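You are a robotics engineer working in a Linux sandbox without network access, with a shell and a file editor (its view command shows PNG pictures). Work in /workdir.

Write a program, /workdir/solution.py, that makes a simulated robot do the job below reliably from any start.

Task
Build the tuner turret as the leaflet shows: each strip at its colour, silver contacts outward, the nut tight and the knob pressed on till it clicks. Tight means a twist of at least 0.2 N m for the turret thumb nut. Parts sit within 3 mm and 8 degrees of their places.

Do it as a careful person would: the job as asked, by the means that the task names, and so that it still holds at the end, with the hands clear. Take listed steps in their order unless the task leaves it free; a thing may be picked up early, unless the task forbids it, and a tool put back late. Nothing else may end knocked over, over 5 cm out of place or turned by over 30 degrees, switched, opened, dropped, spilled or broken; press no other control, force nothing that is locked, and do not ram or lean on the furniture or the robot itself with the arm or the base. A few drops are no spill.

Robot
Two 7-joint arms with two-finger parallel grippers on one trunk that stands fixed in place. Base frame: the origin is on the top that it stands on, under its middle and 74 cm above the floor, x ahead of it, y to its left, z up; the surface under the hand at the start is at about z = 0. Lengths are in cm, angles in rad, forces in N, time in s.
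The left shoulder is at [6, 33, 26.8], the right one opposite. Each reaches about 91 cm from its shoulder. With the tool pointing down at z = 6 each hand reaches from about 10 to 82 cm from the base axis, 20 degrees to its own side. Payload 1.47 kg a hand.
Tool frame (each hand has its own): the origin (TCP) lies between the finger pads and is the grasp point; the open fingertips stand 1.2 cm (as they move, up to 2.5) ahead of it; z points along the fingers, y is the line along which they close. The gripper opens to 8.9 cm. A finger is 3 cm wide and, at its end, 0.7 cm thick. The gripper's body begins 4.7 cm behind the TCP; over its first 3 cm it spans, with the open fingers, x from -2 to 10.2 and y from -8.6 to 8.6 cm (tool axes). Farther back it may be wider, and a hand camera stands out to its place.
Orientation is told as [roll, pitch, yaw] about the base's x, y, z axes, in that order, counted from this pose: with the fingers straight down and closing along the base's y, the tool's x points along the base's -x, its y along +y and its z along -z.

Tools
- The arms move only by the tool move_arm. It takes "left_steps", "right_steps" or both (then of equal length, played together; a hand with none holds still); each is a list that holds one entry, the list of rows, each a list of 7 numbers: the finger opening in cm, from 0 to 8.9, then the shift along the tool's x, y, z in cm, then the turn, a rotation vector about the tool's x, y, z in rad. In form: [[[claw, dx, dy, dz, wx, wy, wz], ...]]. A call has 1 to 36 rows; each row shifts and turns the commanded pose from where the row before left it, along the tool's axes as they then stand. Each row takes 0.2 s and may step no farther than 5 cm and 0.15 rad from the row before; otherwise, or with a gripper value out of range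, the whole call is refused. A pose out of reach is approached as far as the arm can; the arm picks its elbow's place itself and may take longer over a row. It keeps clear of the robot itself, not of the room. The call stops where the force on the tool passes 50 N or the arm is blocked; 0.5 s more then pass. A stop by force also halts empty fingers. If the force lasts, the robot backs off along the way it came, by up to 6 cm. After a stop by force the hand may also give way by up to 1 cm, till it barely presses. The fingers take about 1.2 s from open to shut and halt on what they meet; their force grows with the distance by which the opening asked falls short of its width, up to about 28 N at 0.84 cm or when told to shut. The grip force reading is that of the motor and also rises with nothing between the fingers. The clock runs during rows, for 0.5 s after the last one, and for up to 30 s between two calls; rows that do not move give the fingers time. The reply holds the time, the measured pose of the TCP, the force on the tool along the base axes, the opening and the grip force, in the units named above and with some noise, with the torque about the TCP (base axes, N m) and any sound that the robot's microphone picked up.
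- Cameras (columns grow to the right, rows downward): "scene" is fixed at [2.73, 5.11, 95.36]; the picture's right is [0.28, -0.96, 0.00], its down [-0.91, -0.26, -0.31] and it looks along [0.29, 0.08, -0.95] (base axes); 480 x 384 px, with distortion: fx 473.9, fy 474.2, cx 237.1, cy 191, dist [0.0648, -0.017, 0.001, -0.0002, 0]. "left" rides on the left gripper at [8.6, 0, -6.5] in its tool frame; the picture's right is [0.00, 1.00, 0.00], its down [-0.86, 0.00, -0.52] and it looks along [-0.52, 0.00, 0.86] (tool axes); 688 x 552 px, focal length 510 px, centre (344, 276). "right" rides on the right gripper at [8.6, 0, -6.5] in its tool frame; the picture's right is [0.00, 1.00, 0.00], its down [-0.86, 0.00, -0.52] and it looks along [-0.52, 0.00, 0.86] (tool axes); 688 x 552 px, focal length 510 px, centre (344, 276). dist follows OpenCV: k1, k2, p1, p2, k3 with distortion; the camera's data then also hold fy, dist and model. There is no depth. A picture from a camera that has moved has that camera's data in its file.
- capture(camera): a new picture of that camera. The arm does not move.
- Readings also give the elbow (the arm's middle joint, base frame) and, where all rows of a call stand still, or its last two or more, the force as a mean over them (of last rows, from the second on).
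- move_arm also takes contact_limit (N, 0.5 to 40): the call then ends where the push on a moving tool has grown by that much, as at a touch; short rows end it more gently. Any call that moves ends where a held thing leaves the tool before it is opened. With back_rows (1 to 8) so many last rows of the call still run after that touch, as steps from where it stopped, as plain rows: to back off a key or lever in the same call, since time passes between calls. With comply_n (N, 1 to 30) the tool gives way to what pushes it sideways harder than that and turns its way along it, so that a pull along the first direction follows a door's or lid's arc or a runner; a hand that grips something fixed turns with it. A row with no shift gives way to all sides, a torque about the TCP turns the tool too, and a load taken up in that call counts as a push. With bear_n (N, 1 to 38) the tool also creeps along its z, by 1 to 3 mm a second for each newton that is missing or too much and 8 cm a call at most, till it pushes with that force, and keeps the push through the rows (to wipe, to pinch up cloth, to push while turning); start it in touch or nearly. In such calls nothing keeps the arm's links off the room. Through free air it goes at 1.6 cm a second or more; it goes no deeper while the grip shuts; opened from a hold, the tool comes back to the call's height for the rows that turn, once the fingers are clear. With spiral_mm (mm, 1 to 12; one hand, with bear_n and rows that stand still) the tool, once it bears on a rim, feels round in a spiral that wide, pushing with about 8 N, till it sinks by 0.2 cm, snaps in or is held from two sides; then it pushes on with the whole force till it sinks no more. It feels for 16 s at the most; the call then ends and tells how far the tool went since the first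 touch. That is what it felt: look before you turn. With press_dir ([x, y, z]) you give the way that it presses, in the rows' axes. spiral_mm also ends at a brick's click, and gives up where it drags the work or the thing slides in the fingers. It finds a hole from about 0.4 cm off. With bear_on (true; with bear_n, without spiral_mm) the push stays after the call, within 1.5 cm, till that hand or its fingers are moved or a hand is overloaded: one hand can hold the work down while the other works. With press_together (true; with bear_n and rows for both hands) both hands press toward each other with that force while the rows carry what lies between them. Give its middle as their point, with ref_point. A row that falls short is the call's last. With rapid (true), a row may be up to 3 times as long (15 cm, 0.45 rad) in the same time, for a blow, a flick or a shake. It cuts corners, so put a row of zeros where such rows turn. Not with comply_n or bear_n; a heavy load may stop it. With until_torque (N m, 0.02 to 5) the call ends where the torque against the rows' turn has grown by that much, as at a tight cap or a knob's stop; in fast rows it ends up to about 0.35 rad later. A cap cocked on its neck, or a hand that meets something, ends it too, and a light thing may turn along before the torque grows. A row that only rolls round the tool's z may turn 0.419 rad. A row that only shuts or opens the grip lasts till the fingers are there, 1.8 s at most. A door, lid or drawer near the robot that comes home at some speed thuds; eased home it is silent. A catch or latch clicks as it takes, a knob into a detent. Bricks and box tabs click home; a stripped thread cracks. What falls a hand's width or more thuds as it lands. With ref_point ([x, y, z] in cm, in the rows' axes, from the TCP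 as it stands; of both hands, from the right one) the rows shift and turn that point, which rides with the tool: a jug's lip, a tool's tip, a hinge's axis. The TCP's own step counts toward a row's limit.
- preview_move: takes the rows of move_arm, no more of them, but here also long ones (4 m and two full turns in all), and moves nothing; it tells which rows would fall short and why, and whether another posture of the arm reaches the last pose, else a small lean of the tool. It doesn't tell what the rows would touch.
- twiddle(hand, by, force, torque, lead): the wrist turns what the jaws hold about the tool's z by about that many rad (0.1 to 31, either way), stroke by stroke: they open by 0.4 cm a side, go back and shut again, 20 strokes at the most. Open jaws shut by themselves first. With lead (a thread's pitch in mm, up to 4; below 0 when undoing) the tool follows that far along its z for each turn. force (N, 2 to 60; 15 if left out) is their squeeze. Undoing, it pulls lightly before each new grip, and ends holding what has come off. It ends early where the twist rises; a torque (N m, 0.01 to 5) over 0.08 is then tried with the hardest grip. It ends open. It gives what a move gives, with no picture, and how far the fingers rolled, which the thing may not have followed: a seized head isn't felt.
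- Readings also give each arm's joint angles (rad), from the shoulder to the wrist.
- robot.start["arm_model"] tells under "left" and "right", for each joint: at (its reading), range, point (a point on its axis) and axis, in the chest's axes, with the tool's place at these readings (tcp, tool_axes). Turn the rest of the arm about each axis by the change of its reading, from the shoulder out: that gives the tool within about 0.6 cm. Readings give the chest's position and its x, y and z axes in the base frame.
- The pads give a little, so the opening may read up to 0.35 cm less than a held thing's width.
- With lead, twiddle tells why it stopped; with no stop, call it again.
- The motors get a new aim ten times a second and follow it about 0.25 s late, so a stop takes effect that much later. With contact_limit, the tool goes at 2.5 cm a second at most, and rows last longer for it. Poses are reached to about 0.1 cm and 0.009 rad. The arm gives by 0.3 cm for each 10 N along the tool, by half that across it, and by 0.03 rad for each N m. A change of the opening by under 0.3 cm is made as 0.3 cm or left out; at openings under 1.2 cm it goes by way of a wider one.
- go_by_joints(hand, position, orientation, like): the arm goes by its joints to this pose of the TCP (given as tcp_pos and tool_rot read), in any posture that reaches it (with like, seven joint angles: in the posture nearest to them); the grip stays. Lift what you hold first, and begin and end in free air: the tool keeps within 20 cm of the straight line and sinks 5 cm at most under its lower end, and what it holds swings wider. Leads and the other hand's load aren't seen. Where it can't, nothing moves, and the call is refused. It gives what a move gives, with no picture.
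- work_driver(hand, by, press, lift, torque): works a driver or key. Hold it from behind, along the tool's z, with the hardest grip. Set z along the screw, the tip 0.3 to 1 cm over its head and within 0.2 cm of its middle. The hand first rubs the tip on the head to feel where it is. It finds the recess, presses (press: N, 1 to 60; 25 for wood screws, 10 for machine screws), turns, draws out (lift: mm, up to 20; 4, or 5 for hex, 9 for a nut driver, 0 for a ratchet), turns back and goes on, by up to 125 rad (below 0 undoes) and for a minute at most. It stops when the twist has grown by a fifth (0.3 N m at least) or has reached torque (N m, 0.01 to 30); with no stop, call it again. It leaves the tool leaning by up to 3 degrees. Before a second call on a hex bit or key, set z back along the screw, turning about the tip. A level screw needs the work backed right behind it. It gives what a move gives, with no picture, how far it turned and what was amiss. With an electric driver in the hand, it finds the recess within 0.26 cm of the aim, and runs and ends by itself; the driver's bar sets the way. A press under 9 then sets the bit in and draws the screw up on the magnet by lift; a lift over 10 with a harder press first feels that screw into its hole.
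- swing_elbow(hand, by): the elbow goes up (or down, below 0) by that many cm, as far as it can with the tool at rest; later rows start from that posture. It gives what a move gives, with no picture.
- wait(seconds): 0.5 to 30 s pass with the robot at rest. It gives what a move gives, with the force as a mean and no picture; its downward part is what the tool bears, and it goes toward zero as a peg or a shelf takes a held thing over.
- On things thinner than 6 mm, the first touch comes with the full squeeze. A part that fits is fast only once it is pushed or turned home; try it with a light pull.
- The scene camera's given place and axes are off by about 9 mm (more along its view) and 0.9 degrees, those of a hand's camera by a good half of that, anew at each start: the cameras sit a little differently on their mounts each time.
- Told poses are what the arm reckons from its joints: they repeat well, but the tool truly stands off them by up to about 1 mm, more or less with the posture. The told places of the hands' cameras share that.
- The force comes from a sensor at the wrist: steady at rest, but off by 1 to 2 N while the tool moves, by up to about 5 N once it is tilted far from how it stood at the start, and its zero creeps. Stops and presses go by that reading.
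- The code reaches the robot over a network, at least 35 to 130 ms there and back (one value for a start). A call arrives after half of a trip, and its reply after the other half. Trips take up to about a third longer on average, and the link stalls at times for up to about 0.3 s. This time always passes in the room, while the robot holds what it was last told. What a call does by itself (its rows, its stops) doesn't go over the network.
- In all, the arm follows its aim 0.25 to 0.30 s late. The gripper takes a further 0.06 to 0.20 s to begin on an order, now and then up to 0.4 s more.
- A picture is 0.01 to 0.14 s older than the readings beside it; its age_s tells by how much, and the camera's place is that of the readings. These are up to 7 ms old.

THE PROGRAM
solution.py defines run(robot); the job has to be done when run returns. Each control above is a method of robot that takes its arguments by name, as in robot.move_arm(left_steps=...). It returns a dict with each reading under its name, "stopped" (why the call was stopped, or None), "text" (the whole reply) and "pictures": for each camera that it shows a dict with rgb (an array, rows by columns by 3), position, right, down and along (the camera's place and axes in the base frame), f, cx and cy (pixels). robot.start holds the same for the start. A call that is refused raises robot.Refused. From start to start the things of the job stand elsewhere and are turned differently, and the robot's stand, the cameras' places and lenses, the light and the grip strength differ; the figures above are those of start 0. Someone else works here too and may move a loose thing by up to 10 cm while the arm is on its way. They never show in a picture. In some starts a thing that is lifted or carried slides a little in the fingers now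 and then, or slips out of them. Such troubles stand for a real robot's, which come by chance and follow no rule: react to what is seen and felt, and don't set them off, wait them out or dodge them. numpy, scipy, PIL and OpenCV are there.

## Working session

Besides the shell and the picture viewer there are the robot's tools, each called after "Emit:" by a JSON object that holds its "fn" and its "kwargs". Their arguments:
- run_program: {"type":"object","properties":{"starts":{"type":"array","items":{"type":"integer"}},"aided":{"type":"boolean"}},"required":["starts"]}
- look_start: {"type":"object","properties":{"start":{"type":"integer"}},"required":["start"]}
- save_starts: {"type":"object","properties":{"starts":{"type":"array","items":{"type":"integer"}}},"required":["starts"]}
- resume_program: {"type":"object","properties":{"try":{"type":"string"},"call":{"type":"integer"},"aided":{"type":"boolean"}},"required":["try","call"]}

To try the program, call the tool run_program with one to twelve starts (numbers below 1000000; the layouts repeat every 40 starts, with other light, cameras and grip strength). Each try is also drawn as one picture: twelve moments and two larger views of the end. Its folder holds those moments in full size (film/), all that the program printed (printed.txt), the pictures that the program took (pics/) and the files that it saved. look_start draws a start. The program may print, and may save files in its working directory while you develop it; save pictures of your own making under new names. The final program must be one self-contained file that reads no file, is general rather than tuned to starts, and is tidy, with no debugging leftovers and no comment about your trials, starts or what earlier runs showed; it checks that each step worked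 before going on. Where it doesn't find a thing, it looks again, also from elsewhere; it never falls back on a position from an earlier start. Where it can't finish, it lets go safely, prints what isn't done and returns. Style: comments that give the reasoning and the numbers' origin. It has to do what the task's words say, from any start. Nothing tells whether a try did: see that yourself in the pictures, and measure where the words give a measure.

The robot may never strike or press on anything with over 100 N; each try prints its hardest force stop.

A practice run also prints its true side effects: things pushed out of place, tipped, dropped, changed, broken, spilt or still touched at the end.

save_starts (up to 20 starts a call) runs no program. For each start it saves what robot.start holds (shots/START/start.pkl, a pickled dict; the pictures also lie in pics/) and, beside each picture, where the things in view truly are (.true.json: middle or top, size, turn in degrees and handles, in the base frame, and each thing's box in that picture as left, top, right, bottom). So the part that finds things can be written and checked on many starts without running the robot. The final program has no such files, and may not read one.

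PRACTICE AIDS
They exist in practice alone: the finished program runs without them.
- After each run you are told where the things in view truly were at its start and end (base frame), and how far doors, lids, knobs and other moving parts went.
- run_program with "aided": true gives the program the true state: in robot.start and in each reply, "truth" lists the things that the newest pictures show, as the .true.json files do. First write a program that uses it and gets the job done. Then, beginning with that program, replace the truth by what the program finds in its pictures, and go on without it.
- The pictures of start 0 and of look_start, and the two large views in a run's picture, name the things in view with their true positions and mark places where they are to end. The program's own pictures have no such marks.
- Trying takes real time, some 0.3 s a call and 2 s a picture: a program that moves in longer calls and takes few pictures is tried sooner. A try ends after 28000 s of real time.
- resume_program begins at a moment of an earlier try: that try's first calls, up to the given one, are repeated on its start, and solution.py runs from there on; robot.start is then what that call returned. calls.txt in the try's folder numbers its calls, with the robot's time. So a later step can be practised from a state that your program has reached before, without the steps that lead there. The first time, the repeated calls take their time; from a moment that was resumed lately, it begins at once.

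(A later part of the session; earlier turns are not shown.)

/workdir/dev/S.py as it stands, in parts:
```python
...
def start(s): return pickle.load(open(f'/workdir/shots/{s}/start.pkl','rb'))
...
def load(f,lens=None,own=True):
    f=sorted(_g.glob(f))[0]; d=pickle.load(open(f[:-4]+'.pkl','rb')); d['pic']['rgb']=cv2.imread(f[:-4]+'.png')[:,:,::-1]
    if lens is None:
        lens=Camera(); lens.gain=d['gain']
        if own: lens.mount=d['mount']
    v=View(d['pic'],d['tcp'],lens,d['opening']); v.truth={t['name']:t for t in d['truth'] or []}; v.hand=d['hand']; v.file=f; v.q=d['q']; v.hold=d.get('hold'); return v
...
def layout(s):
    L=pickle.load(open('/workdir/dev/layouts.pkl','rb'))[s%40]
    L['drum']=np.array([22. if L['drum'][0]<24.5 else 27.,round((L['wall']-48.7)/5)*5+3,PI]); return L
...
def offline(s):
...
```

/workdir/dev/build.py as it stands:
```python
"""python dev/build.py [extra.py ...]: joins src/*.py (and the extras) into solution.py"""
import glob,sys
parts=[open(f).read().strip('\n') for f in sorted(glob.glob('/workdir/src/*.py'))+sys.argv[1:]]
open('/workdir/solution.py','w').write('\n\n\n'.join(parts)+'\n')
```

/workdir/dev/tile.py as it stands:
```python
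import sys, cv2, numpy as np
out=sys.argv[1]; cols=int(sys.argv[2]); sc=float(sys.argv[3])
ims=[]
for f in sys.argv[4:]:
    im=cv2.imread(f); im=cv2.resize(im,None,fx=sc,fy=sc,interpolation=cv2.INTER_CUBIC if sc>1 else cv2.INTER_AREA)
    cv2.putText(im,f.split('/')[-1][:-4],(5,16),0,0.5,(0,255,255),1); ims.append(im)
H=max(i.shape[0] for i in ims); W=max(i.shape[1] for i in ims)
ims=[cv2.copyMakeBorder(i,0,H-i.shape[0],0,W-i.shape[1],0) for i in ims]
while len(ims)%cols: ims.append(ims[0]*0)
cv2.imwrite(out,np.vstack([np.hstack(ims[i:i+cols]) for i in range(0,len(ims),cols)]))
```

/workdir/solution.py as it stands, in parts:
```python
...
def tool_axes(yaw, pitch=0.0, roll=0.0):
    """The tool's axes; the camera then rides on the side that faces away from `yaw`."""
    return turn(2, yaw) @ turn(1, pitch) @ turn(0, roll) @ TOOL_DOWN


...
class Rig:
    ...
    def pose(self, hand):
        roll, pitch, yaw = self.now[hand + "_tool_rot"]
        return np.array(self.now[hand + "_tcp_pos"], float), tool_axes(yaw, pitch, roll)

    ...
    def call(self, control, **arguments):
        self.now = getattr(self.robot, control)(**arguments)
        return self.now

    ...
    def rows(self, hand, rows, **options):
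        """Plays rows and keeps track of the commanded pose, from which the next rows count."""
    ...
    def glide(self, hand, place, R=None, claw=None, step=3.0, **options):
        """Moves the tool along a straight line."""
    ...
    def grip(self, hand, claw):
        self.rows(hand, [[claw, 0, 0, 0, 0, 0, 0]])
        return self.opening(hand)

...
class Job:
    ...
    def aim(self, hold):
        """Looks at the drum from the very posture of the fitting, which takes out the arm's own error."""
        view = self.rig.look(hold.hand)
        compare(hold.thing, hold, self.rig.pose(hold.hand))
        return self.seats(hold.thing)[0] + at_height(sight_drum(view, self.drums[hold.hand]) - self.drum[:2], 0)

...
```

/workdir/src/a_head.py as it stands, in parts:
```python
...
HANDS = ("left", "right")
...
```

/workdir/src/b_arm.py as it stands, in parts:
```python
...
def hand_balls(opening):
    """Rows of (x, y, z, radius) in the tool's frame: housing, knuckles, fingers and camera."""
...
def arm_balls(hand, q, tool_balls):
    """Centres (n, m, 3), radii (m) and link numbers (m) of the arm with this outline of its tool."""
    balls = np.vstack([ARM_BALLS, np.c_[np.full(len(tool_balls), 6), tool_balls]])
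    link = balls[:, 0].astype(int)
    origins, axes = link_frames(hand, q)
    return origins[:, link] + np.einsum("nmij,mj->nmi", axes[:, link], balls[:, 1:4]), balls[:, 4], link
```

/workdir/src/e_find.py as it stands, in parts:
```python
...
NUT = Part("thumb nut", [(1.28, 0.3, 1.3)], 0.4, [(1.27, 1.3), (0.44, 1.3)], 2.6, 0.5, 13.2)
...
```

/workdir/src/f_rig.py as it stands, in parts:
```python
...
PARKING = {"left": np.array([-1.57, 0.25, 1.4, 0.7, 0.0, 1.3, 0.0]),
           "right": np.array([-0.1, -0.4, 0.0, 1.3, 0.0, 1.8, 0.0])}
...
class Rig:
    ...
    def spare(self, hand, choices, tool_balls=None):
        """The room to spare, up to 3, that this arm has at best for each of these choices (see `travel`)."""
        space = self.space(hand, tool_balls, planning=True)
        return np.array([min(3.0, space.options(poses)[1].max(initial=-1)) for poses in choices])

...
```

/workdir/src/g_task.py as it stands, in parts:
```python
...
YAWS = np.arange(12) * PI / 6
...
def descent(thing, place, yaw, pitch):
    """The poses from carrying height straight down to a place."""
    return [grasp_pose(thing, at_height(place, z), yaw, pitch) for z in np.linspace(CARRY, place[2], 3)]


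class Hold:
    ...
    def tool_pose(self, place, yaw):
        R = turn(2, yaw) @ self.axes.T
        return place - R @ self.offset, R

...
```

```bash
cd /workdir && cat > /tmp/fw.py <<'E'
exec(open('dev/S.py').read())
LL=pickle.load(open('dev/layouts.pkl','rb'))
print(LL[0].keys())
for s in range(40):
    L=layout(s); st=start(s); p=st['pictures']['scene']
    im=cv2.GaussianBlur(p['rgb'].astype(np.float32),(0,0),0.7); red,green=im[...,0],im[...,1]
    bench=cv2.erode((green>1.06*red).astype(np.uint8),np.ones((3,3),np.uint8))>0
    wood=cv2.erode((red>1.2*green).astype(np.uint8),np.ones((3,3),np.uint8))>0
    e=bench&(cv2.dilate(wood.astype(np.uint8),np.ones((9,9),np.uint8))>0)
    r,c=np.nonzero(e); K=np.array([[p['f'],0,p['cx']],[0,p.get('fy',p['f']),p['cy']],[0,0,1.]])
    u=cv2.undistortPoints(np.c_[c,r].astype(float)[:,None],K,np.array(p.get('dist',[0,0,0,0,0])))[:,0]
    rays=np.c_[u,np.ones(len(u))]@np.array([p['right'],p['down'],p['along']]); P=np.array(p['position']); X=P+rays*(-P[2]/rays[:,2:])
    x=X[X[:,0]>52,0]; sup=(abs(x[:,None]-x)<0.7).sum(1) if len(x) else np.array([0])
    lf=[(t['centre'],t['yaw'],t['size']) for n,t in L['T'].items() if 'leaflet' in n][:1]
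    print(s,L['drum'][:2],'front',round(x[sup.argmax()],1) if len(x) else None,sup.max(),lf)
E
python /tmp/fw.py
```

```text
dict_keys(['T', 'wall', 'drum', 'sc'])
0 [27.  8.] front 75.9 37 []
1 [22.  3.] front 67.9 46 []
2 [27. 28.] front 53.1 10 []
3 [22.  3.] front 69.5 29 []
4 [27. 28.] front 75.9 108 []
5 [27.  8.] front 64.2 7 []
6 [27. 28.] front 74.8 119 []
7 [27.  8.] front 73.1 3 []
8 [27.  8.] front 52.6 10 []
9 [27. 18.] front 52.6 7 []
10 [22.  3.] front 68.1 54 []
11 [27.  8.] front 73.7 19 []
12 [27.  8.] front 74.2 28 []
13 [27. 28.] front 71.3 81 []
14 [27.  8.] front 64.0 4 []
15 [27.  8.] front 55.8 7 []
16 [22.  3.] front 66.8 63 []
17 [22.  3.] front None 0 []
18 [27.  8.] front 74.6 64 []
19 [27.  8.] front 72.8 10 [([56.5, 1.7, 13.3], -91.0, [42.0, 19.3, 26.5])]
20 [22.  3.] front 69.2 42 []
21 [22.  3.] front 68.0 17 []
22 [22.  3.] front 70.1 42 []
23 [27.  8.] front 57.8 11 []
24 [22.  8.] front 68.8 32 []
25 [27. 13.] front None 0 []
26 [27.  8.] front 53.9 10 []
27 [22.  8.] front 67.1 5 []
28 [27.  8.] front 71.7 29 []
29 [22. 13.] front 68.2 6 []
30 [27.  8.] front 54.2 8 []
31 [27.  8.] front 75.0 37 []
32 [27.  8.] front 71.9 21 []
33 [22. 33.] front 66.6 37 []
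34 [27.  8.] front 75.8 32 []
35 [27. 28.] front 75.0 80 []
36 [27.  8.] front 55.3 8 []
37 [22. 33.] front 69.5 65 []
38 [22. 23.] front 65.6 83 [([54.3, 14.8, 13.3], -101.0, [42.0, 19.3, 26.5])]
39 [22.  8.] front 63.4 48 [([51.5, -2.3, 13.3], -86.0, [42.0, 19.3, 26.5])]
```

```bash
cd /workdir && grep -n "SLID\|stopped in\|go_by" runs/018_start4/log.txt | cut -c1-260 | head -30; echo; grep -n "go_by" runs/018_start3/log.txt | cut -c1-330 | head; head -c 1500 runs/018_start4/calls.txt
```

```text
81:SLID red strip 124.8 go_by_joints [-0.1   0.04 -0.03] tilt 70 [39.9, 62.2, 43.5] open 1.2
85:SLID red strip 127.4 go_by_joints [-0.04 -0.03 -0.04] tilt 61 [63.3, 47.9, 32.3] open 1.2
88:SLID red strip 129.5 go_by_joints [ 1.04 -0.12 -0.25] tilt 82 [63.2, 38.9, 27.7] open 1.25
90:SLID red strip 131.2 go_by_joints [ 1.36 -0.08 -0.29] tilt 60 [46.0, 29.5, 22.7] open 1.25
92:SLID red strip 132.5 go_by_joints [ 1.31 -0.15 -0.31] tilt 35 [29.8, 27.7, 22.0] open 1.25
94:SLID red strip 133.4 go_by_joints [ 1.33 -0.13 -0.23] tilt 27 [24.9, 28.1, 21.6] open 1.25
100:  move_arm left t=138.9 p=[23.64, 27.94, 17.32] F=[-0.4, 0.1, 0.6] o=1.2 wall=13.1 {'contact_limit': 5} ["stopped in row 11 (left hand): the force on the tool changed by as much as was asked; the commanded pose now lies on the row's line, as far along as t
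101:  move_arm left t=146.3 p=[23.46, 28.04, 15.79] F=[0.0, 0.2, 0.7] o=1.2 wall=13.3 {'bear_n': 4, 'spiral_mm': 3, 'press_dir': [-0.0, -0.0, 1.0]} ['the left tool went since the first touch: [-0.16, 0.11, -1.55]', 'stopped in row 3 (left hand): it sank and be

106:SLID orange strip 160.8 go_by_joints [ 0.01 -0.04 -0.05] tilt 54 [58.2, 39.7, 33.0] open 1.19
108:  go_by_joints left t=162.4 p=[67.0, 26.93, 36.17] F=[-4.5, -0.9, 0.8] o=1.19 wall=6.2 {'position': [69.4850796347596, 23.921737546284348, 36.752976925676734]} ['stopped (left hand): the force on the tool passed its limit at 50 N (the readings are from after the stop); the commanded pose is now the measured one']
109:SLID orange strip 162.4 go_by_joints [-2.36 -0.02 -0.91] tilt 10 [69.3, 27.2, 32.2] open 1.19
112:  go_by_joints left t=164.8 p=[67.0, 26.16, 35.79] F=[-4.6, -3.8, -0.4] o=1.19 wall=5.9 {'position': [69.7905537988014, 6.154137467278886, 35.428788362915014]} ['stopped (left hand): the force on the tool passed its limit at 50 N (the readings are from after the stop); the commanded pose is now the measured one']
114:  go_by_joints left t=166.5 p=[66.97, 24.44, 35.75] F=[-0.6, -0.7, -1.0] o=1.19 wall=6.4 {'position': [69.2438678657902, 6.00836158787402, 35.10794461738534]} ['stopped (left hand): the force on the tool passed its limit at 57 N (the readings are from after the stop); the commanded pose is now the measured one']
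116:  go_by_joints left t=168.0 p=[66.98, 22.36, 35.55] F=[-6.8, -2.8, 0.3] o=1.19 wall=7.2 {'position': [68.77930245912465, 2.7232631304929953, 35.36530629980051]} ['stopped (left hand): the force on the tool passed its limit at 64 N (the readings are from after the stop); the commanded pose is now the measured one']
1 1.5 s go_by_joints
2 2.9 s go_by_joints
3 4.2 s go_by_joints
4 5.8 s go_by_joints
5 7.5 s go_by_joints
6 8.6 s wait
7 8.6 s capture
8 10.6 s go_by_joints
9 11.7 s wait
10 11.7 s capture
11 13.1 s go_by_joints
12 14.4 s go_by_joints
13 16.1 s go_by_joints
14 17.6 s go_by_joints
15 18.7 s wait
16 18.8 s capture
17 23.9 s move_arm
18 25.4 s go_by_joints
19 26.9 s go_by_joints
20 27.9 s wait
21 28.0 s capture
22 31.5 s go_by_joints
23 34.8 s go_by_joints
24 35.9 s wait
25 35.9 s capture
26 38.4 s go_by_joints
27 40.8 s go_by_joints
28 43.1 s go_by_joints
29 44.1 s wait
30 44.2 s capture
31 47.6 s go_by_joints
32 50.8 s go_by_joints
33 51.9 s wait
34 51.9 s capture
35 54.0 s go_by_joints
36 55.0 s wait
37 55.0 s capture
38 57.8 s move_arm
39 59.5 s go_by_joints
40 60.8 s go_by_joints
41 62.8 s go_by_joints
42 65.0 s go_by_joints
43 67.2 s go_by_joints
44 68.6 s go_by_joints
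45 69.7 s wait
46 69.8 s capture
47 72.5 s go_by_joints
48 73.6 s wait
49 73.6 s capture
50 76.6 s go_by_joints
51 79.5 s go_by_joints
52 80.6 s wait
53 80.7 s capture
54 83.4 s go_by_joints
55 84.4 s wait
56 84.5 s capture
57 86.5 s go_by_joints
58 87.7 s go_by_joints
59 88.7 s wait
60 88.8 s capture
61 92.1 s go_by_joints
62 93.6 s go_by_joints
63 95.9 s go_by_joints
64 97.8 s go_by_joints
65 99.8 s go_by_joints
66 100.8 s wait
67 100.9 s capture
68 104.5 s go_by_joints
69 105.6 s wait
70 105.7 s capture
71 111.8 s move_arm
72 113.2 s go_by_joints
73 114.3 s move_arm
74 115.4 s wait
75 115.5 s capture
76 11
```

```bash
cd /workdir && python dev/tile.py viz/t.png 3 0.62 runs/018_start35/v045*.png runs/018_start35/v046*.png runs/018_start35/v047*.png runs/018_start35/v058*.png runs/018_start35/v059*.png runs/018_start35/v062*.png runs/018_start35/v012*.png runs/018_start35/v013*.png runs/018_start35/v043*.png; ls viz | head -50
```

```text
a.png
b.png
scenes_0.png
scenes_12.png
scenes_24.png
scenes_36.png
t.png
t2.png
```

View /workdir/viz/t.png

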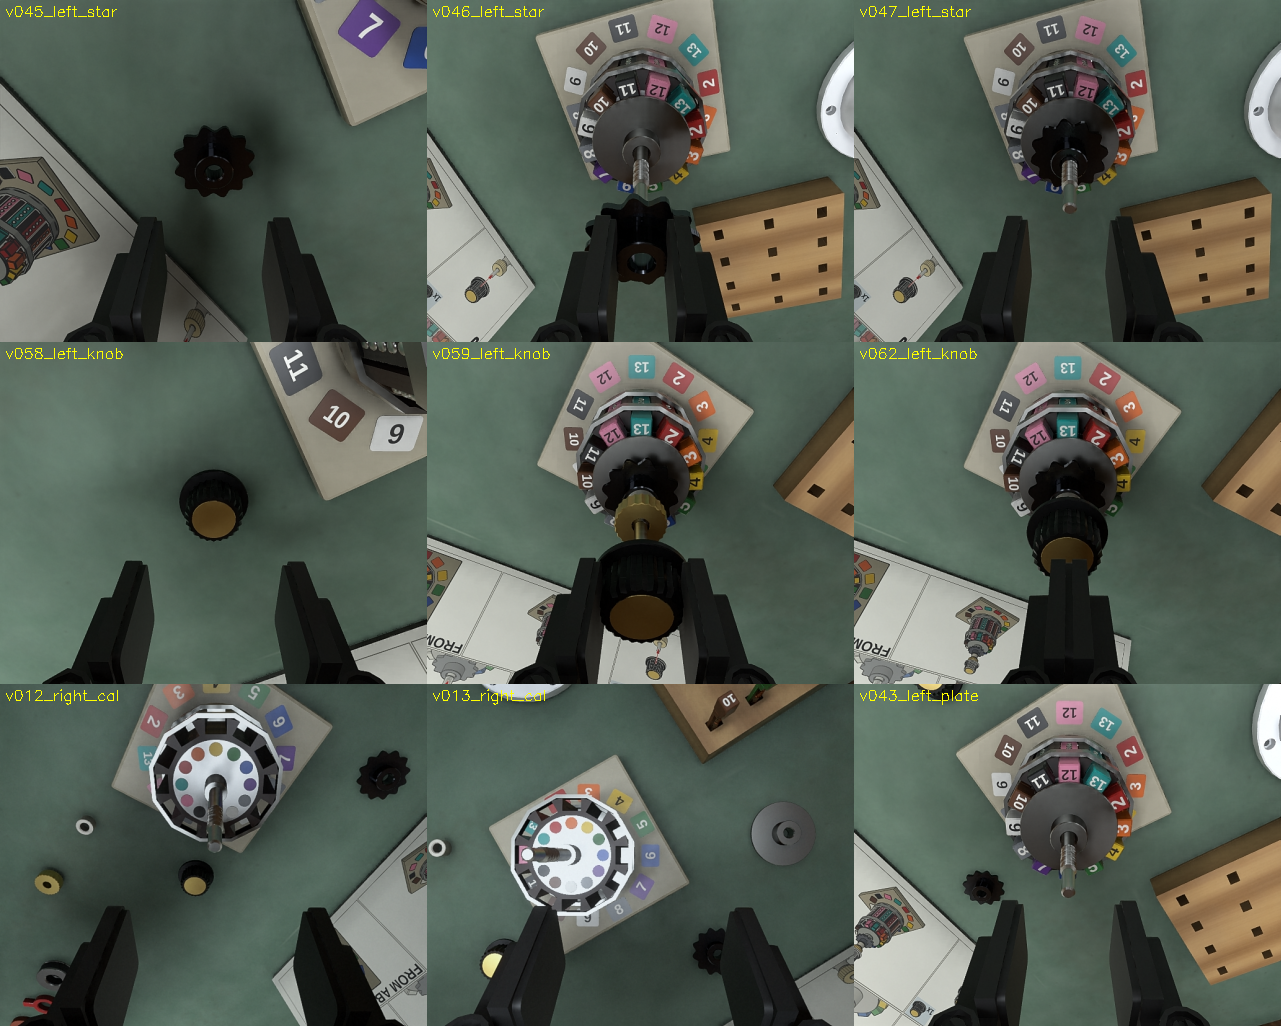

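```bash
cd /workdir && grep -n " 683.6 s\| 691.9 s\| 646.4 s\| 564.3 s" runs/018_start35/calls.txt; cp solution.py /tmp/sol_018.py; cat > /tmp/t1.py <<'E'
def run(robot):
    rig=Rig(robot); rig.wall=74; h='left'
    def say(r,n=''):
        print(n,r['time_s'],r[h+'_tcp_pos'],r[h+'_tool_rot'],'T',r[h+'_torque'],'F',r[h+'_ft_force'],'o',r[h+'_opening'],r[h+'_grasp_force'],'q7',r[h+'_joint angles'][6],r['stopped'],[l[:200] for l in r['text'].split('\n') if not any(l.startswith(x) for x in('time_s','left_','right_','chest','left joints','right joints','head','stops so','stopped'))])
    say(rig.now)
    for k in range(5):
        r=robot.twiddle(hand=h,by=15,force=15,torque=0.08,lead=1.25); say(r,'tw')
        if r['stopped']: break
    rig.now=r; rig.aim[h]=rig.pose(h)
    yaw=r[h+'_tool_rot'][2]
    p=rig.pose(h)[0]
    rig.claw[h]=3.8
    for k in range(3):
        rig.glide(h,p,tool_axes(yaw+0.5),claw=3.8)
        rig.grip(h,0); r=rig.call('wait',seconds=0.5); say(r,'gripped')
        for j in range(10):
            rig.rows(h,[[0,0,0,0,0,0,0.1]]); r=rig.call('wait',seconds=0.5); print(r[h+'_tool_rot'][2],r[h+'_torque'],r[h+'_opening'],r[h+'_grasp_force'],r[h+'_ft_force'])
            if abs(r[h+'_torque'][2])>0.4: break
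        rig.grip(h,3.8)
E
python dev/build.py dev/hooks.py /tmp/t1.py
```

```text
356:356 564.3 s move_arm
404:404 646.4 s move_arm
416:416 683.6 s move_arm
417:417 691.9 s twiddle
```

Emit:
{"fn": "resume_program", "kwargs": {"try": "018_start35", "call": 416, "aided": true}}

```text
start 35: the program ran to its end; ended at 910 s after 75 calls; force stops 0; side effects: none; picture: runs/019_start35/film.png
truly, at the start (base frame, cm): red channel strip middle [18.0, 42.8, 3.9], turned -87.0 degrees; orange channel strip middle [12.4, 54.5, 3.9], turned -87.0 degrees; yellow channel strip middle [17.6, 50.8, 3.9], turned -87.0 degrees; green channel strip middle [22.7, 47.0, 3.9], turned -87.0 degrees; blue channel strip middle [13.0, 42.6, 3.9], turned -87.0 degrees; purple channel strip middle [22.3, 55.0, 3.9], turned -87.0 degrees; grey channel strip middle [12.6, 50.5, 3.9], turned -87.0 degrees; white channel strip middle [17.8, 46.8, 3.9], turned -87.0 degrees; brown channel strip middle [22.9, 43.1, 3.9], turned -87.0 degrees; black channel strip middle [17.3, 54.8, 3.9], turned -87.0 degrees; pink channel strip middle [22.5, 51.0, 3.9], turned -87.0 degrees; teal channel strip middle [12.8, 46.5, 3.9], turned -87.0 degrees; retaining plate middle [34.2, 44.6, 0.7], turned -1.0 degrees; detent star middle [40.6, 33.7, 0.6], turned -136.0 degrees; turret thumb nut middle [18.3, 7.9, 0.7], turned -143.0 degrees; channel knob middle [31.5, 16.0, 1.0], turned -45.0 degrees
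truly, at the end (base frame, cm): red channel strip middle [23.7, 28.0, 6.2], turned -90.0 degrees; orange channel strip middle [24.2, 29.7, 6.2], turned -119.0 degrees; yellow channel strip middle [25.4, 30.8, 6.2], turned -150.0 degrees; green channel strip middle [27.0, 31.3, 6.2], turned 180.0 degrees; blue channel strip middle [28.7, 30.8, 6.2], turned 150.0 degrees; purple channel strip middle [29.9, 29.7, 6.2], turned 120.0 degrees; grey channel strip middle [30.3, 28.0, 6.2], turned 90.0 degrees; white channel strip middle [29.9, 26.3, 6.2], turned 61.0 degrees; brown channel strip middle [28.6, 25.1, 6.2], turned 29.0 degrees; black channel strip middle [27.0, 24.7, 6.2], turned 0.0 degrees; pink channel strip middle [25.4, 25.1, 6.2], turned -29.0 degrees; teal channel strip middle [24.1, 26.4, 6.2], turned -60.0 degrees; retaining plate middle [27.0, 28.0, 10.4], turned -9.0 degrees; detent star middle [27.1, 28.0, 11.6], turned -128.0 degrees; channel knob middle [31.5, 16.0, 1.0], turned -45.0 degrees; turret drum middle [27.0, 28.0, 8.1], turned -90.0 degrees
.872] T [-0.06, -0.02, 0.01] F [0.0, 0.4, -0.1] o 3.83 0.1 q7 -1.616 None ['fingers rolled: 14.992', 'strokes: 6']
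tw 794.2 [27.08, 27.99, 16.4] [-0.009, 0.005, -0.174] T [-0.09, 0.03, 0.01] F [0.3, 0.6, -0.3] o 3.83 0.1 q7 -1.131 None ['fingers rolled: 14.992', 'strokes: 7']
tw 832.6 [27.06, 28.01, 16.29] [-0.013, -0.005, -0.562] T [-0.06, 0.01, 0.0] F [0.2, 0.4, -0.4] o 3.83 0.0 q7 -1.461 the twist at the wrist rose to the torque asked for ['fingers rolled: 7.557', 'strokes: 5']
gripped 836.5 [27.06, 27.99, 16.31] [0.0, 0.004, -0.058] T [-0.04, 0.01, 0.03] F [0.3, -0.3, 0.1] o 2.52 27.8 q7 -1.063 None []
-0.157 [-0.13, 0.05, 0.08] 2.52 28.2 [0.2, 0.7, -0.1]
-0.258 [-0.07, -0.01, 0.06] 2.52 28.1 [0.2, -0.2, -0.1]
-0.358 [0.07, -0.11, -0.01] 2.52 28.1 [-0.6, -0.1, 0.8]
-0.45 [0.06, -0.11, 0.07] 2.52 27.7 [-1.4, 0.0, 0.7]
-0.553 [0.04, -0.07, 0.09] 2.55 27.6 [0.0, -0.2, 0.7]
-0.656 [-0.01, 0.0, 0.08] 2.61 27.8 [-0.8, 1.0, -0.2]
-0.755 [-0.07, 0.03, 0.07] 2.61 28.4 [0.0, 0.6, 0.2]
-0.859 [-0.15, 0.07, 0.01] 2.55 27.8 [0.9, 0.2, -0.4]
-0.956 [0.06, -0.11, 0.03] 2.52 28.1 [-0.7, 1.2, 0.8]
-1.056 [-0.04, -0.13, 0.16] 2.55 27.5 [-1.8, 0.3, 0.8]
gripped 861.6 [27.03, 28.0, 16.27] [0.0, 0.003, -0.054] T [0.02, -0.03, 0.03] F [-0.1, -1.9, -0.2] o 2.55 28.6 q7 -1.063 None []
-0.154 [-0.2, 0.01, 0.16] 2.61 28.0 [1.1, 0.2, -0.1]
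-0.253 [-0.16, 0.04, 0.12] 2.61 27.6 [0.0, 0.6, 0.1]
-0.358 [-0.06, -0.03, 0.04] 2.55 28.1 [0.2, 1.0, -0.5]
-0.454 [0.02, -0.02, 0.03] 2.52 27.8 [-1.3, 1.1, -0.3]
-0.555 [0.03, -0.07, 0.13] 2.55 28.4 [0.1, 0.1, -0.1]
-0.654 [0.02, -0.02, 0.14] 2.61 28.0 [-2.1, 2.4, -0.2]
-0.755 [-0.03, -0.05, 0.12] 2.61 28.1 [0.1, 0.4, -0.3]
-0.857 [-0.11, -0.03, 0.08] 2.55 28.7 [0.2, 0.7, -0.4]
-0.96 [0.1, -0.11, -0.12] 2.52 28.6 [-0.4, 0.7, -0.3]
-1.054 [-0.16, 0.18, 0.11] 2.52 28.1 [1.2, 0.8, -0.3]
gripped 888.2 [27.0, 27.99, 16.25] [0.002, 0.002, -0.054] T [-0.26, 0.07, 0.19] F [0.7, 0.8, 0.0] o 2.55 27.5 q7 -1.065 None []
-0.152 [0.03, -0.05, 0.08] 2.61 27.9 [0.5, 0.6, -0.4]
-0.257 [-0.13, 0.06, 0.09] 2.61 28.2 [-0.2, 0.8, -0.1]
-0.361 [-0.15, 0.03, 0.1] 2.55 28.0 [0.6, 1.2, -0.3]
-0.456 [-0.03, -0.02, -0.07] 2.52 28.3 [-0.2, 0.6, 0.3]
-0.553 [-0.11, 0.09, 0.18] 2.52 28.2 [-1.2, 2.4, 0.2]
-0.653 [0.08, -0.12, 0.09] 2.55 27.8 [-1.0, 0.0, 0.2]
-0.756 [0.05, -0.12, 0.03] 2.61 28.2 [-0.4, 0.5, -0.2]
-0.853 [-0.13, 0.03, 0.09] 2.61 28.0 [0.2, 1.4, -0.2]
-0.96 [0.08, -0.07, -0.1] 2.55 27.6 [-0.4, 2.0, -0.2]
-1.052 [-0.11, 0.14, 0.08] 2.52 27.6 [0.2, 0.3, -0.2]
```

```bash
cd /workdir && grep -n "twiddle" runs/019_start35/calls.txt; cat > /tmp/t1.py <<'E'
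def run(robot):
    rig=Rig(robot); rig.wall=74; h='left'
    def say(r,n=''):
        T={t['name']:t for t in r.get('truth') or []}
        print(n,r['time_s'],r[h+'_tool_rot'][2],'T',r[h+'_torque'][2],'o',r[h+'_opening'],(r['stopped'] or '')[:30],[(k[-6:],t['yaw'],t['centre'][2]) for k,t in T.items() if any(w in k for w in('nut','star','plate','collar'))],[l[:100] for l in r['text'].split('\n') if 'heard' in l or 'rolled' in l or 'strokes' in l])
    p=rig.pose(h)[0]; rig.claw[h]=3.8
    rig.glide(h,p+[0,0,5],claw=5); say(robot.capture(camera=h)|rig.now|{'truth':robot.capture(camera=h)['truth']}); rig.glide(h,p,claw=3.8)
    for tq,rate in ((0.1,0.05),(0.15,0.05),(0.2,0.05),(0.25,0.05),(0.25,0.05),(0.3,0.05),(0.3,0.15),(0.35,0.15),(0.35,0.4),(0.45,0.4),(0.6,0.4)):
        rig.glide(h,p,tool_axes(0.3),claw=3.8)
        say(rig.rows(h,[[0,0,0,0,0,0,0]]),'  grip')
        say(rig.rows(h,[[0,0,0,0,0,0,rate]]*int(1.21/rate),until_torque=tq),f'{tq} {rate}')
        rig.grip(h,3.8)
E
python dev/build.py dev/hooks.py /tmp/t1.py
```

```text
417:417 732.0 s twiddle
418:418 794.2 s twiddle
419:419 832.6 s twiddle
```

Emit:
{"fn": "resume_program", "kwargs": {"try": "019_start35", "call": 419, "aided": true}}

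```text
start 35: the program ran to its end; ended at 897 s after 48 calls; force stops 0; side effects: none; picture: runs/020_start35/film.png
truly, at the start (base frame, cm): red channel strip middle [18.0, 42.8, 3.9], turned -87.0 degrees; orange channel strip middle [12.4, 54.5, 3.9], turned -87.0 degrees; yellow channel strip middle [17.6, 50.8, 3.9], turned -87.0 degrees; green channel strip middle [22.7, 47.0, 3.9], turned -87.0 degrees; blue channel strip middle [13.0, 42.6, 3.9], turned -87.0 degrees; purple channel strip middle [22.3, 55.0, 3.9], turned -87.0 degrees; grey channel strip middle [12.6, 50.5, 3.9], turned -87.0 degrees; white channel strip middle [17.8, 46.8, 3.9], turned -87.0 degrees; brown channel strip middle [22.9, 43.1, 3.9], turned -87.0 degrees; black channel strip middle [17.3, 54.8, 3.9], turned -87.0 degrees; pink channel strip middle [22.5, 51.0, 3.9], turned -87.0 degrees; teal channel strip middle [12.8, 46.5, 3.9], turned -87.0 degrees; retaining plate middle [34.2, 44.6, 0.7], turned -1.0 degrees; detent star middle [40.6, 33.7, 0.6], turned -136.0 degrees; turret thumb nut middle [18.3, 7.9, 0.7], turned -143.0 degrees; channel knob middle [31.5, 16.0, 1.0], turned -45.0 degrees
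truly, at the end (base frame, cm): red channel strip middle [23.7, 28.1, 6.2], turned -90.0 degrees; orange channel strip middle [24.2, 29.7, 6.2], turned -119.0 degrees; yellow channel strip middle [25.4, 30.8, 6.2], turned -150.0 degrees; green channel strip middle [27.0, 31.3, 6.2], turned 180.0 degrees; blue channel strip middle [28.7, 30.8, 6.2], turned 150.0 degrees; purple channel strip middle [29.9, 29.7, 6.2], turned 120.0 degrees; grey channel strip middle [30.3, 28.0, 6.2], turned 89.0 degrees; brown channel strip middle [28.6, 25.1, 6.2], turned 29.0 degrees; black channel strip middle [27.0, 24.7, 6.2], turned 0.0 degrees; pink channel strip middle [25.4, 25.1, 6.2], turned -29.0 degrees; teal channel strip middle [24.1, 26.4, 6.2], turned -60.0 degrees; retaining plate middle [27.0, 28.0, 10.4], turned -8.0 degrees; detent star middle [27.1, 28.0, 11.6], turned -127.0 degrees; nylon collar middle [27.1, 28.0, 12.7], turned -46.0 degrees; turret thumb nut middle [27.0, 28.0, 13.9], turned -134.0 degrees; channel knob middle [31.5, 16.0, 1.0], turned -45.0 degrees
ate', -8.0, 10.4), ('t star', -126.0, 11.6), ('collar', -45.0, 12.7), ('mb nut', -121.0, 13.9)] []
  grip 852.3 0.304 T 0.01 o 2.52  [(' plate', -8.0, 10.4), ('t star', -126.0, 11.6), ('collar', -45.0, 12.7), ('mb nut', -121.0, 13.9)] []
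0.25 0.05 853.8 0.188 T -0.13 o 2.52 stopped in row 3 (left hand):  [(' plate', -8.0, 10.4), ('t star', -126.0, 11.6), ('collar', -45.0, 12.7), ('mb nut', -123.0, 13.9)] []
  grip 857.3 0.3 T 0.02 o 2.55  [(' plate', -8.0, 10.4), ('t star', -126.0, 11.6), ('collar', -45.0, 12.7), ('mb nut', -123.0, 13.9)] []
0.25 0.05 858.6 0.174 T -0.13 o 2.52 stopped in row 4 (left hand):  [(' plate', -8.0, 10.4), ('t star', -126.0, 11.6), ('collar', -45.0, 12.7), ('mb nut', -124.0, 13.9)] []
  grip 862.3 0.306 T -0.01 o 2.55  [(' plate', -8.0, 10.4), ('t star', -126.0, 11.6), ('collar', -45.0, 12.7), ('mb nut', -124.0, 13.9)] []
0.3 0.05 864.0 0.11 T -0.09 o 2.52 stopped in row 5 (left hand):  [(' plate', -8.0, 10.4), ('t star', -126.0, 11.6), ('collar', -45.0, 12.7), ('mb nut', -127.0, 13.9)] []
  grip 867.7 0.302 T 0.01 o 2.55  [(' plate', -8.0, 10.4), ('t star', -126.0, 11.6), ('collar', -45.0, 12.7), ('mb nut', -127.0, 13.9)] []
0.3 0.15 868.9 0.068 T -0.07 o 2.52 stopped in row 4 (left hand):  [(' plate', -8.0, 10.4), ('t star', -126.0, 11.6), ('collar', -45.0, 12.7), ('mb nut', -130.0, 13.9)] []
  grip 872.5 0.302 T 0.03 o 2.61  [(' plate', -8.0, 10.4), ('t star', -126.0, 11.6), ('collar', -45.0, 12.7), ('mb nut', -130.0, 13.9)] []
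0.35 0.15 874.9 -0.546 T -0.06 o 2.55 stopped in row 8 (left hand):  [(' plate', -8.0, 10.4), ('t star', -126.0, 11.6), ('collar', -46.0, 12.7), ('mb nut', -131.0, 13.9)] []
  grip 879.6 0.307 T -0.02 o 2.61  [(' plate', -8.0, 10.4), ('t star', -126.0, 11.6), ('collar', -46.0, 12.7), ('mb nut', -130.0, 13.9)] []
0.35 0.4 881.6 -0.895 T -0.05 o 2.55  [(' plate', -8.0, 10.4), ('t star', -126.0, 11.6), ('collar', -46.0, 12.7), ('mb nut', -132.0, 13.9)] []
  grip 887.7 0.309 T 0.03 o 2.61  [(' plate', -8.0, 10.4), ('t star', -126.0, 11.6), ('collar', -46.0, 12.7), ('mb nut', -132.0, 13.9)] []
0.45 0.4 888.9 -0.893 T 0.04 o 2.55  [(' plate', -8.0, 10.4), ('t star', -127.0, 11.6), ('collar', -46.0, 12.7), ('mb nut', -133.0, 13.9)] []
  grip 894.1 0.304 T 0.01 o 2.61  [(' plate', -8.0, 10.4), ('t star', -127.0, 11.6), ('collar', -46.0, 12.7), ('mb nut', -133.0, 13.9)] []
0.6 0.4 895.4 -0.895 T 0.07 o 2.55  [(' plate', -8.0, 10.4), ('t star', -127.0, 11.6), ('collar', -46.0, 12.7), ('mb nut', -134.0, 13.9)] []
```

```bash
cd /workdir && head -12 runs/020_start35/printed.txt | cut -c1-220; grep -m1 "stopped in row" runs/020_start35/log.txt | cut -c1-500
```

```text
 833.6 -0.562 T 0.01 o 5.05  [(' plate', -7.0, 10.4), ('t star', -126.0, 11.7), ('collar', -44.0, 12.7), ('mb nut', -107.0, 13.9)] []
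  grip 838.2 0.3 T 0.02 o 2.61  [(' plate', -7.0, 10.4), ('t star', -126.0, 11.6), ('collar', -44.0, 12.7), ('mb nut', -107.0, 13.9)] []
0.1 0.05 839.3 0.265 T -0.09 o 2.61 stopped in row 3 (left hand):  [(' plate', -7.0, 10.4), ('t star', -126.0, 11.6), ('collar', -44.0, 12.7), ('mb nut', -109.0, 13.9)] []
  grip 842.5 0.3 T 0.02 o 2.55  [(' plate', -7.0, 10.4), ('t star', -126.0, 11.6), ('collar', -44.0, 12.7), ('mb nut', -109.0, 13.9)] []
0.15 0.05 844.0 0.176 T -0.03 o 2.55 stopped in row 3 (left hand):  [(' plate', -8.0, 10.4), ('t star', -126.0, 11.6), ('collar', -45.0, 12.7), ('mb nut', -116.0, 13.9)] []
  grip 847.7 0.304 T 0.06 o 2.52  [(' plate', -8.0, 10.4), ('t star', -126.0, 11.6), ('collar', -45.0, 12.7), ('mb nut', -116.0, 13.9)] []
0.2 0.05 848.9 0.238 T -0.1 o 2.52 stopped in row 3 (left hand):  [(' plate', -8.0, 10.4), ('t star', -126.0, 11.6), ('collar', -45.0, 12.7), ('mb nut', -121.0, 13.9)] []
  grip 852.3 0.304 T 0.01 o 2.52  [(' plate', -8.0, 10.4), ('t star', -126.0, 11.6), ('collar', -45.0, 12.7), ('mb nut', -121.0, 13.9)] []
0.25 0.05 853.8 0.188 T -0.13 o 2.52 stopped in row 3 (left hand):  [(' plate', -8.0, 10.4), ('t star', -126.0, 11.6), ('collar', -45.0, 12.7), ('mb nut', -123.0, 13.9)] []
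  grip 857.3 0.3 T 0.02 o 2.55  [(' plate', -8.0, 10.4), ('t star', -126.0, 11.6), ('collar', -45.0, 12.7), ('mb nut', -123.0, 13.9)] []
0.25 0.05 858.6 0.174 T -0.13 o 2.52 stopped in row 4 (left hand):  [(' plate', -8.0, 10.4), ('t star', -126.0, 11.6), ('collar', -45.0, 12.7), ('mb nut', -124.0, 13.9)] []
  grip 862.3 0.306 T -0.01 o 2.55  [(' plate', -8.0, 10.4), ('t star', -126.0, 11.6), ('collar', -45.0, 12.7), ('mb nut', -124.0, 13.9)] []
  move_arm left t=839.3 p=[27.05, 27.99, 16.25] F=[0.2, 0.3, -0.1] o=2.61 wall=31.7 {'until_torque': 0.1} ['stopped in row 3 (left hand): the torque grew by the amount asked; the commanded pose is now the measured one']
```

```bash
cd /workdir && tail -12 runs/018_start27/log.txt | cut -c1-260; grep -h refused runs/01[78]*/log.txt | cut -c1-220 | head -20; cat > /tmp/rp.py <<'E'
exec(open('dev/S.py').read())
import time
for h in HANDS:
    c,r,l=arm_balls(h,PARKING[h],hand_balls(8.9)); print(h,tool_pose(h,PARKING[h])[0],(c[0]+r[:,None]).max(0),(c[0]-r[:,None]).min(0))
t=time.time(); job=offline(0); print(time.time()-t)
t=time.time(); print(job.rig.spare('left',[descent(NUT,NUT.place,y,0) for y in YAWS])); print(time.time()-t)
E
python /tmp/rp.py
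```

```text
leg right off 0.02 [42.6 36.6  4.5  9.7 16.9  9.4 14.3 12.7 13.1 83.6 24.8]
picture v011_right_cal
leg right off 0.01 [43.9 35.1  4.8  9.9 16.6 12.  14.5 12.1 12.9 83.7 24.6]
picture v012_right_cal
leg right off 0.01 [44.  35.1  4.7 10.1 16.6 12.4 13.2 12.1 13.  82.6 24.5]
leg right off 0.04 [47.1 37.5  4.4 14.3 16.5 17.1 -0.8 11.1 13.4 65.4 25.8]
leg right off 0.08 [49.  39.4  4.4 16.  16.9 19.4  0.5 10.7 13.5 57.4 25.6]
picture v013_right_cal
coarse calibration 9 [21.92  8.02  3.15 -0.47 -0.31 -0.99  0.02  0.01 -0.  ]
calibration [22.005, 8.014, 3.15, -0.163, -0.27, -0.391, -0.005, 0.002, -0.0] 0.8629329403095063
block score 0.8178751373291016
===== block
refused left [-1.64  0.44  1.71  1.31  0.93  0.41  1.47] it found no way there; nothing moved
refused left [-1.75  0.39  1.75  1.3   0.97  0.45  1.38] it found no way there; nothing moved
refused left [-1.79  0.43  1.75  1.32  0.96  0.38 -1.21] it found no way there; nothing moved
refused left [-1.18 -0.    0.77  2.02  1.51 -0.3  -0.55] it found no way there; nothing moved
refused left [-0.91 -0.05  0.65  1.97  1.51 -0.22 -0.52] it found no way there; nothing moved
refused left [-0.52 -0.08  0.23  2.    1.45  0.39 -0.35] it found no way there; nothing moved
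refused left [-0.67 -0.12  0.23  2.1   1.37 -0.02 -0.46] it found no way there; nothing moved
refused left [-0.9   0.23  0.9   2.    0.95 -0.05 -1.33] it found no way there; nothing moved
refused left [-1.29  0.4   1.73  1.28  0.91  0.44 -0.38] it found no way there; nothing moved
refused left [-1.13 -0.04  1.05  1.18 -0.78  0.54 -1.03] it found no way there; nothing moved
refused left [-1.12 -0.2   1.13  2.39 -1.42 -1.48  1.41] it found no way there; nothing moved
refused left [-1.12 -0.23  1.14  2.38 -1.34 -1.48  1.33] it found no way there; nothing moved
refused left [-1.06 -0.21  1.2   2.39 -1.33 -1.3   0.8 ] it found no way there; nothing moved
refused left [-2.12  0.83  2.52  2.47  1.65 -0.39 -1.35] it found no way there; nothing moved
refused left [-2.1   0.84  2.5   2.47  1.61 -0.4  -1.33] it found no way there; nothing moved
refused left [-1.68  0.01  1.43  2.36 -1.48 -0.73  1.36] it found no way there; nothing moved
left [52.34 11.16 80.17] [55.57 38.2  95.47] [-6.7   2.62  9.9 ]
right [ 38.7  -36.28  64.11] [ 46.07 -19.58  90.84] [ -5.44 -45.66   9.9 ]
0.8191177845001221
[3. 3. 3. 3. 3. 3. 3. 3. 3. 3. 3. 3.]
0.758460521697998
```

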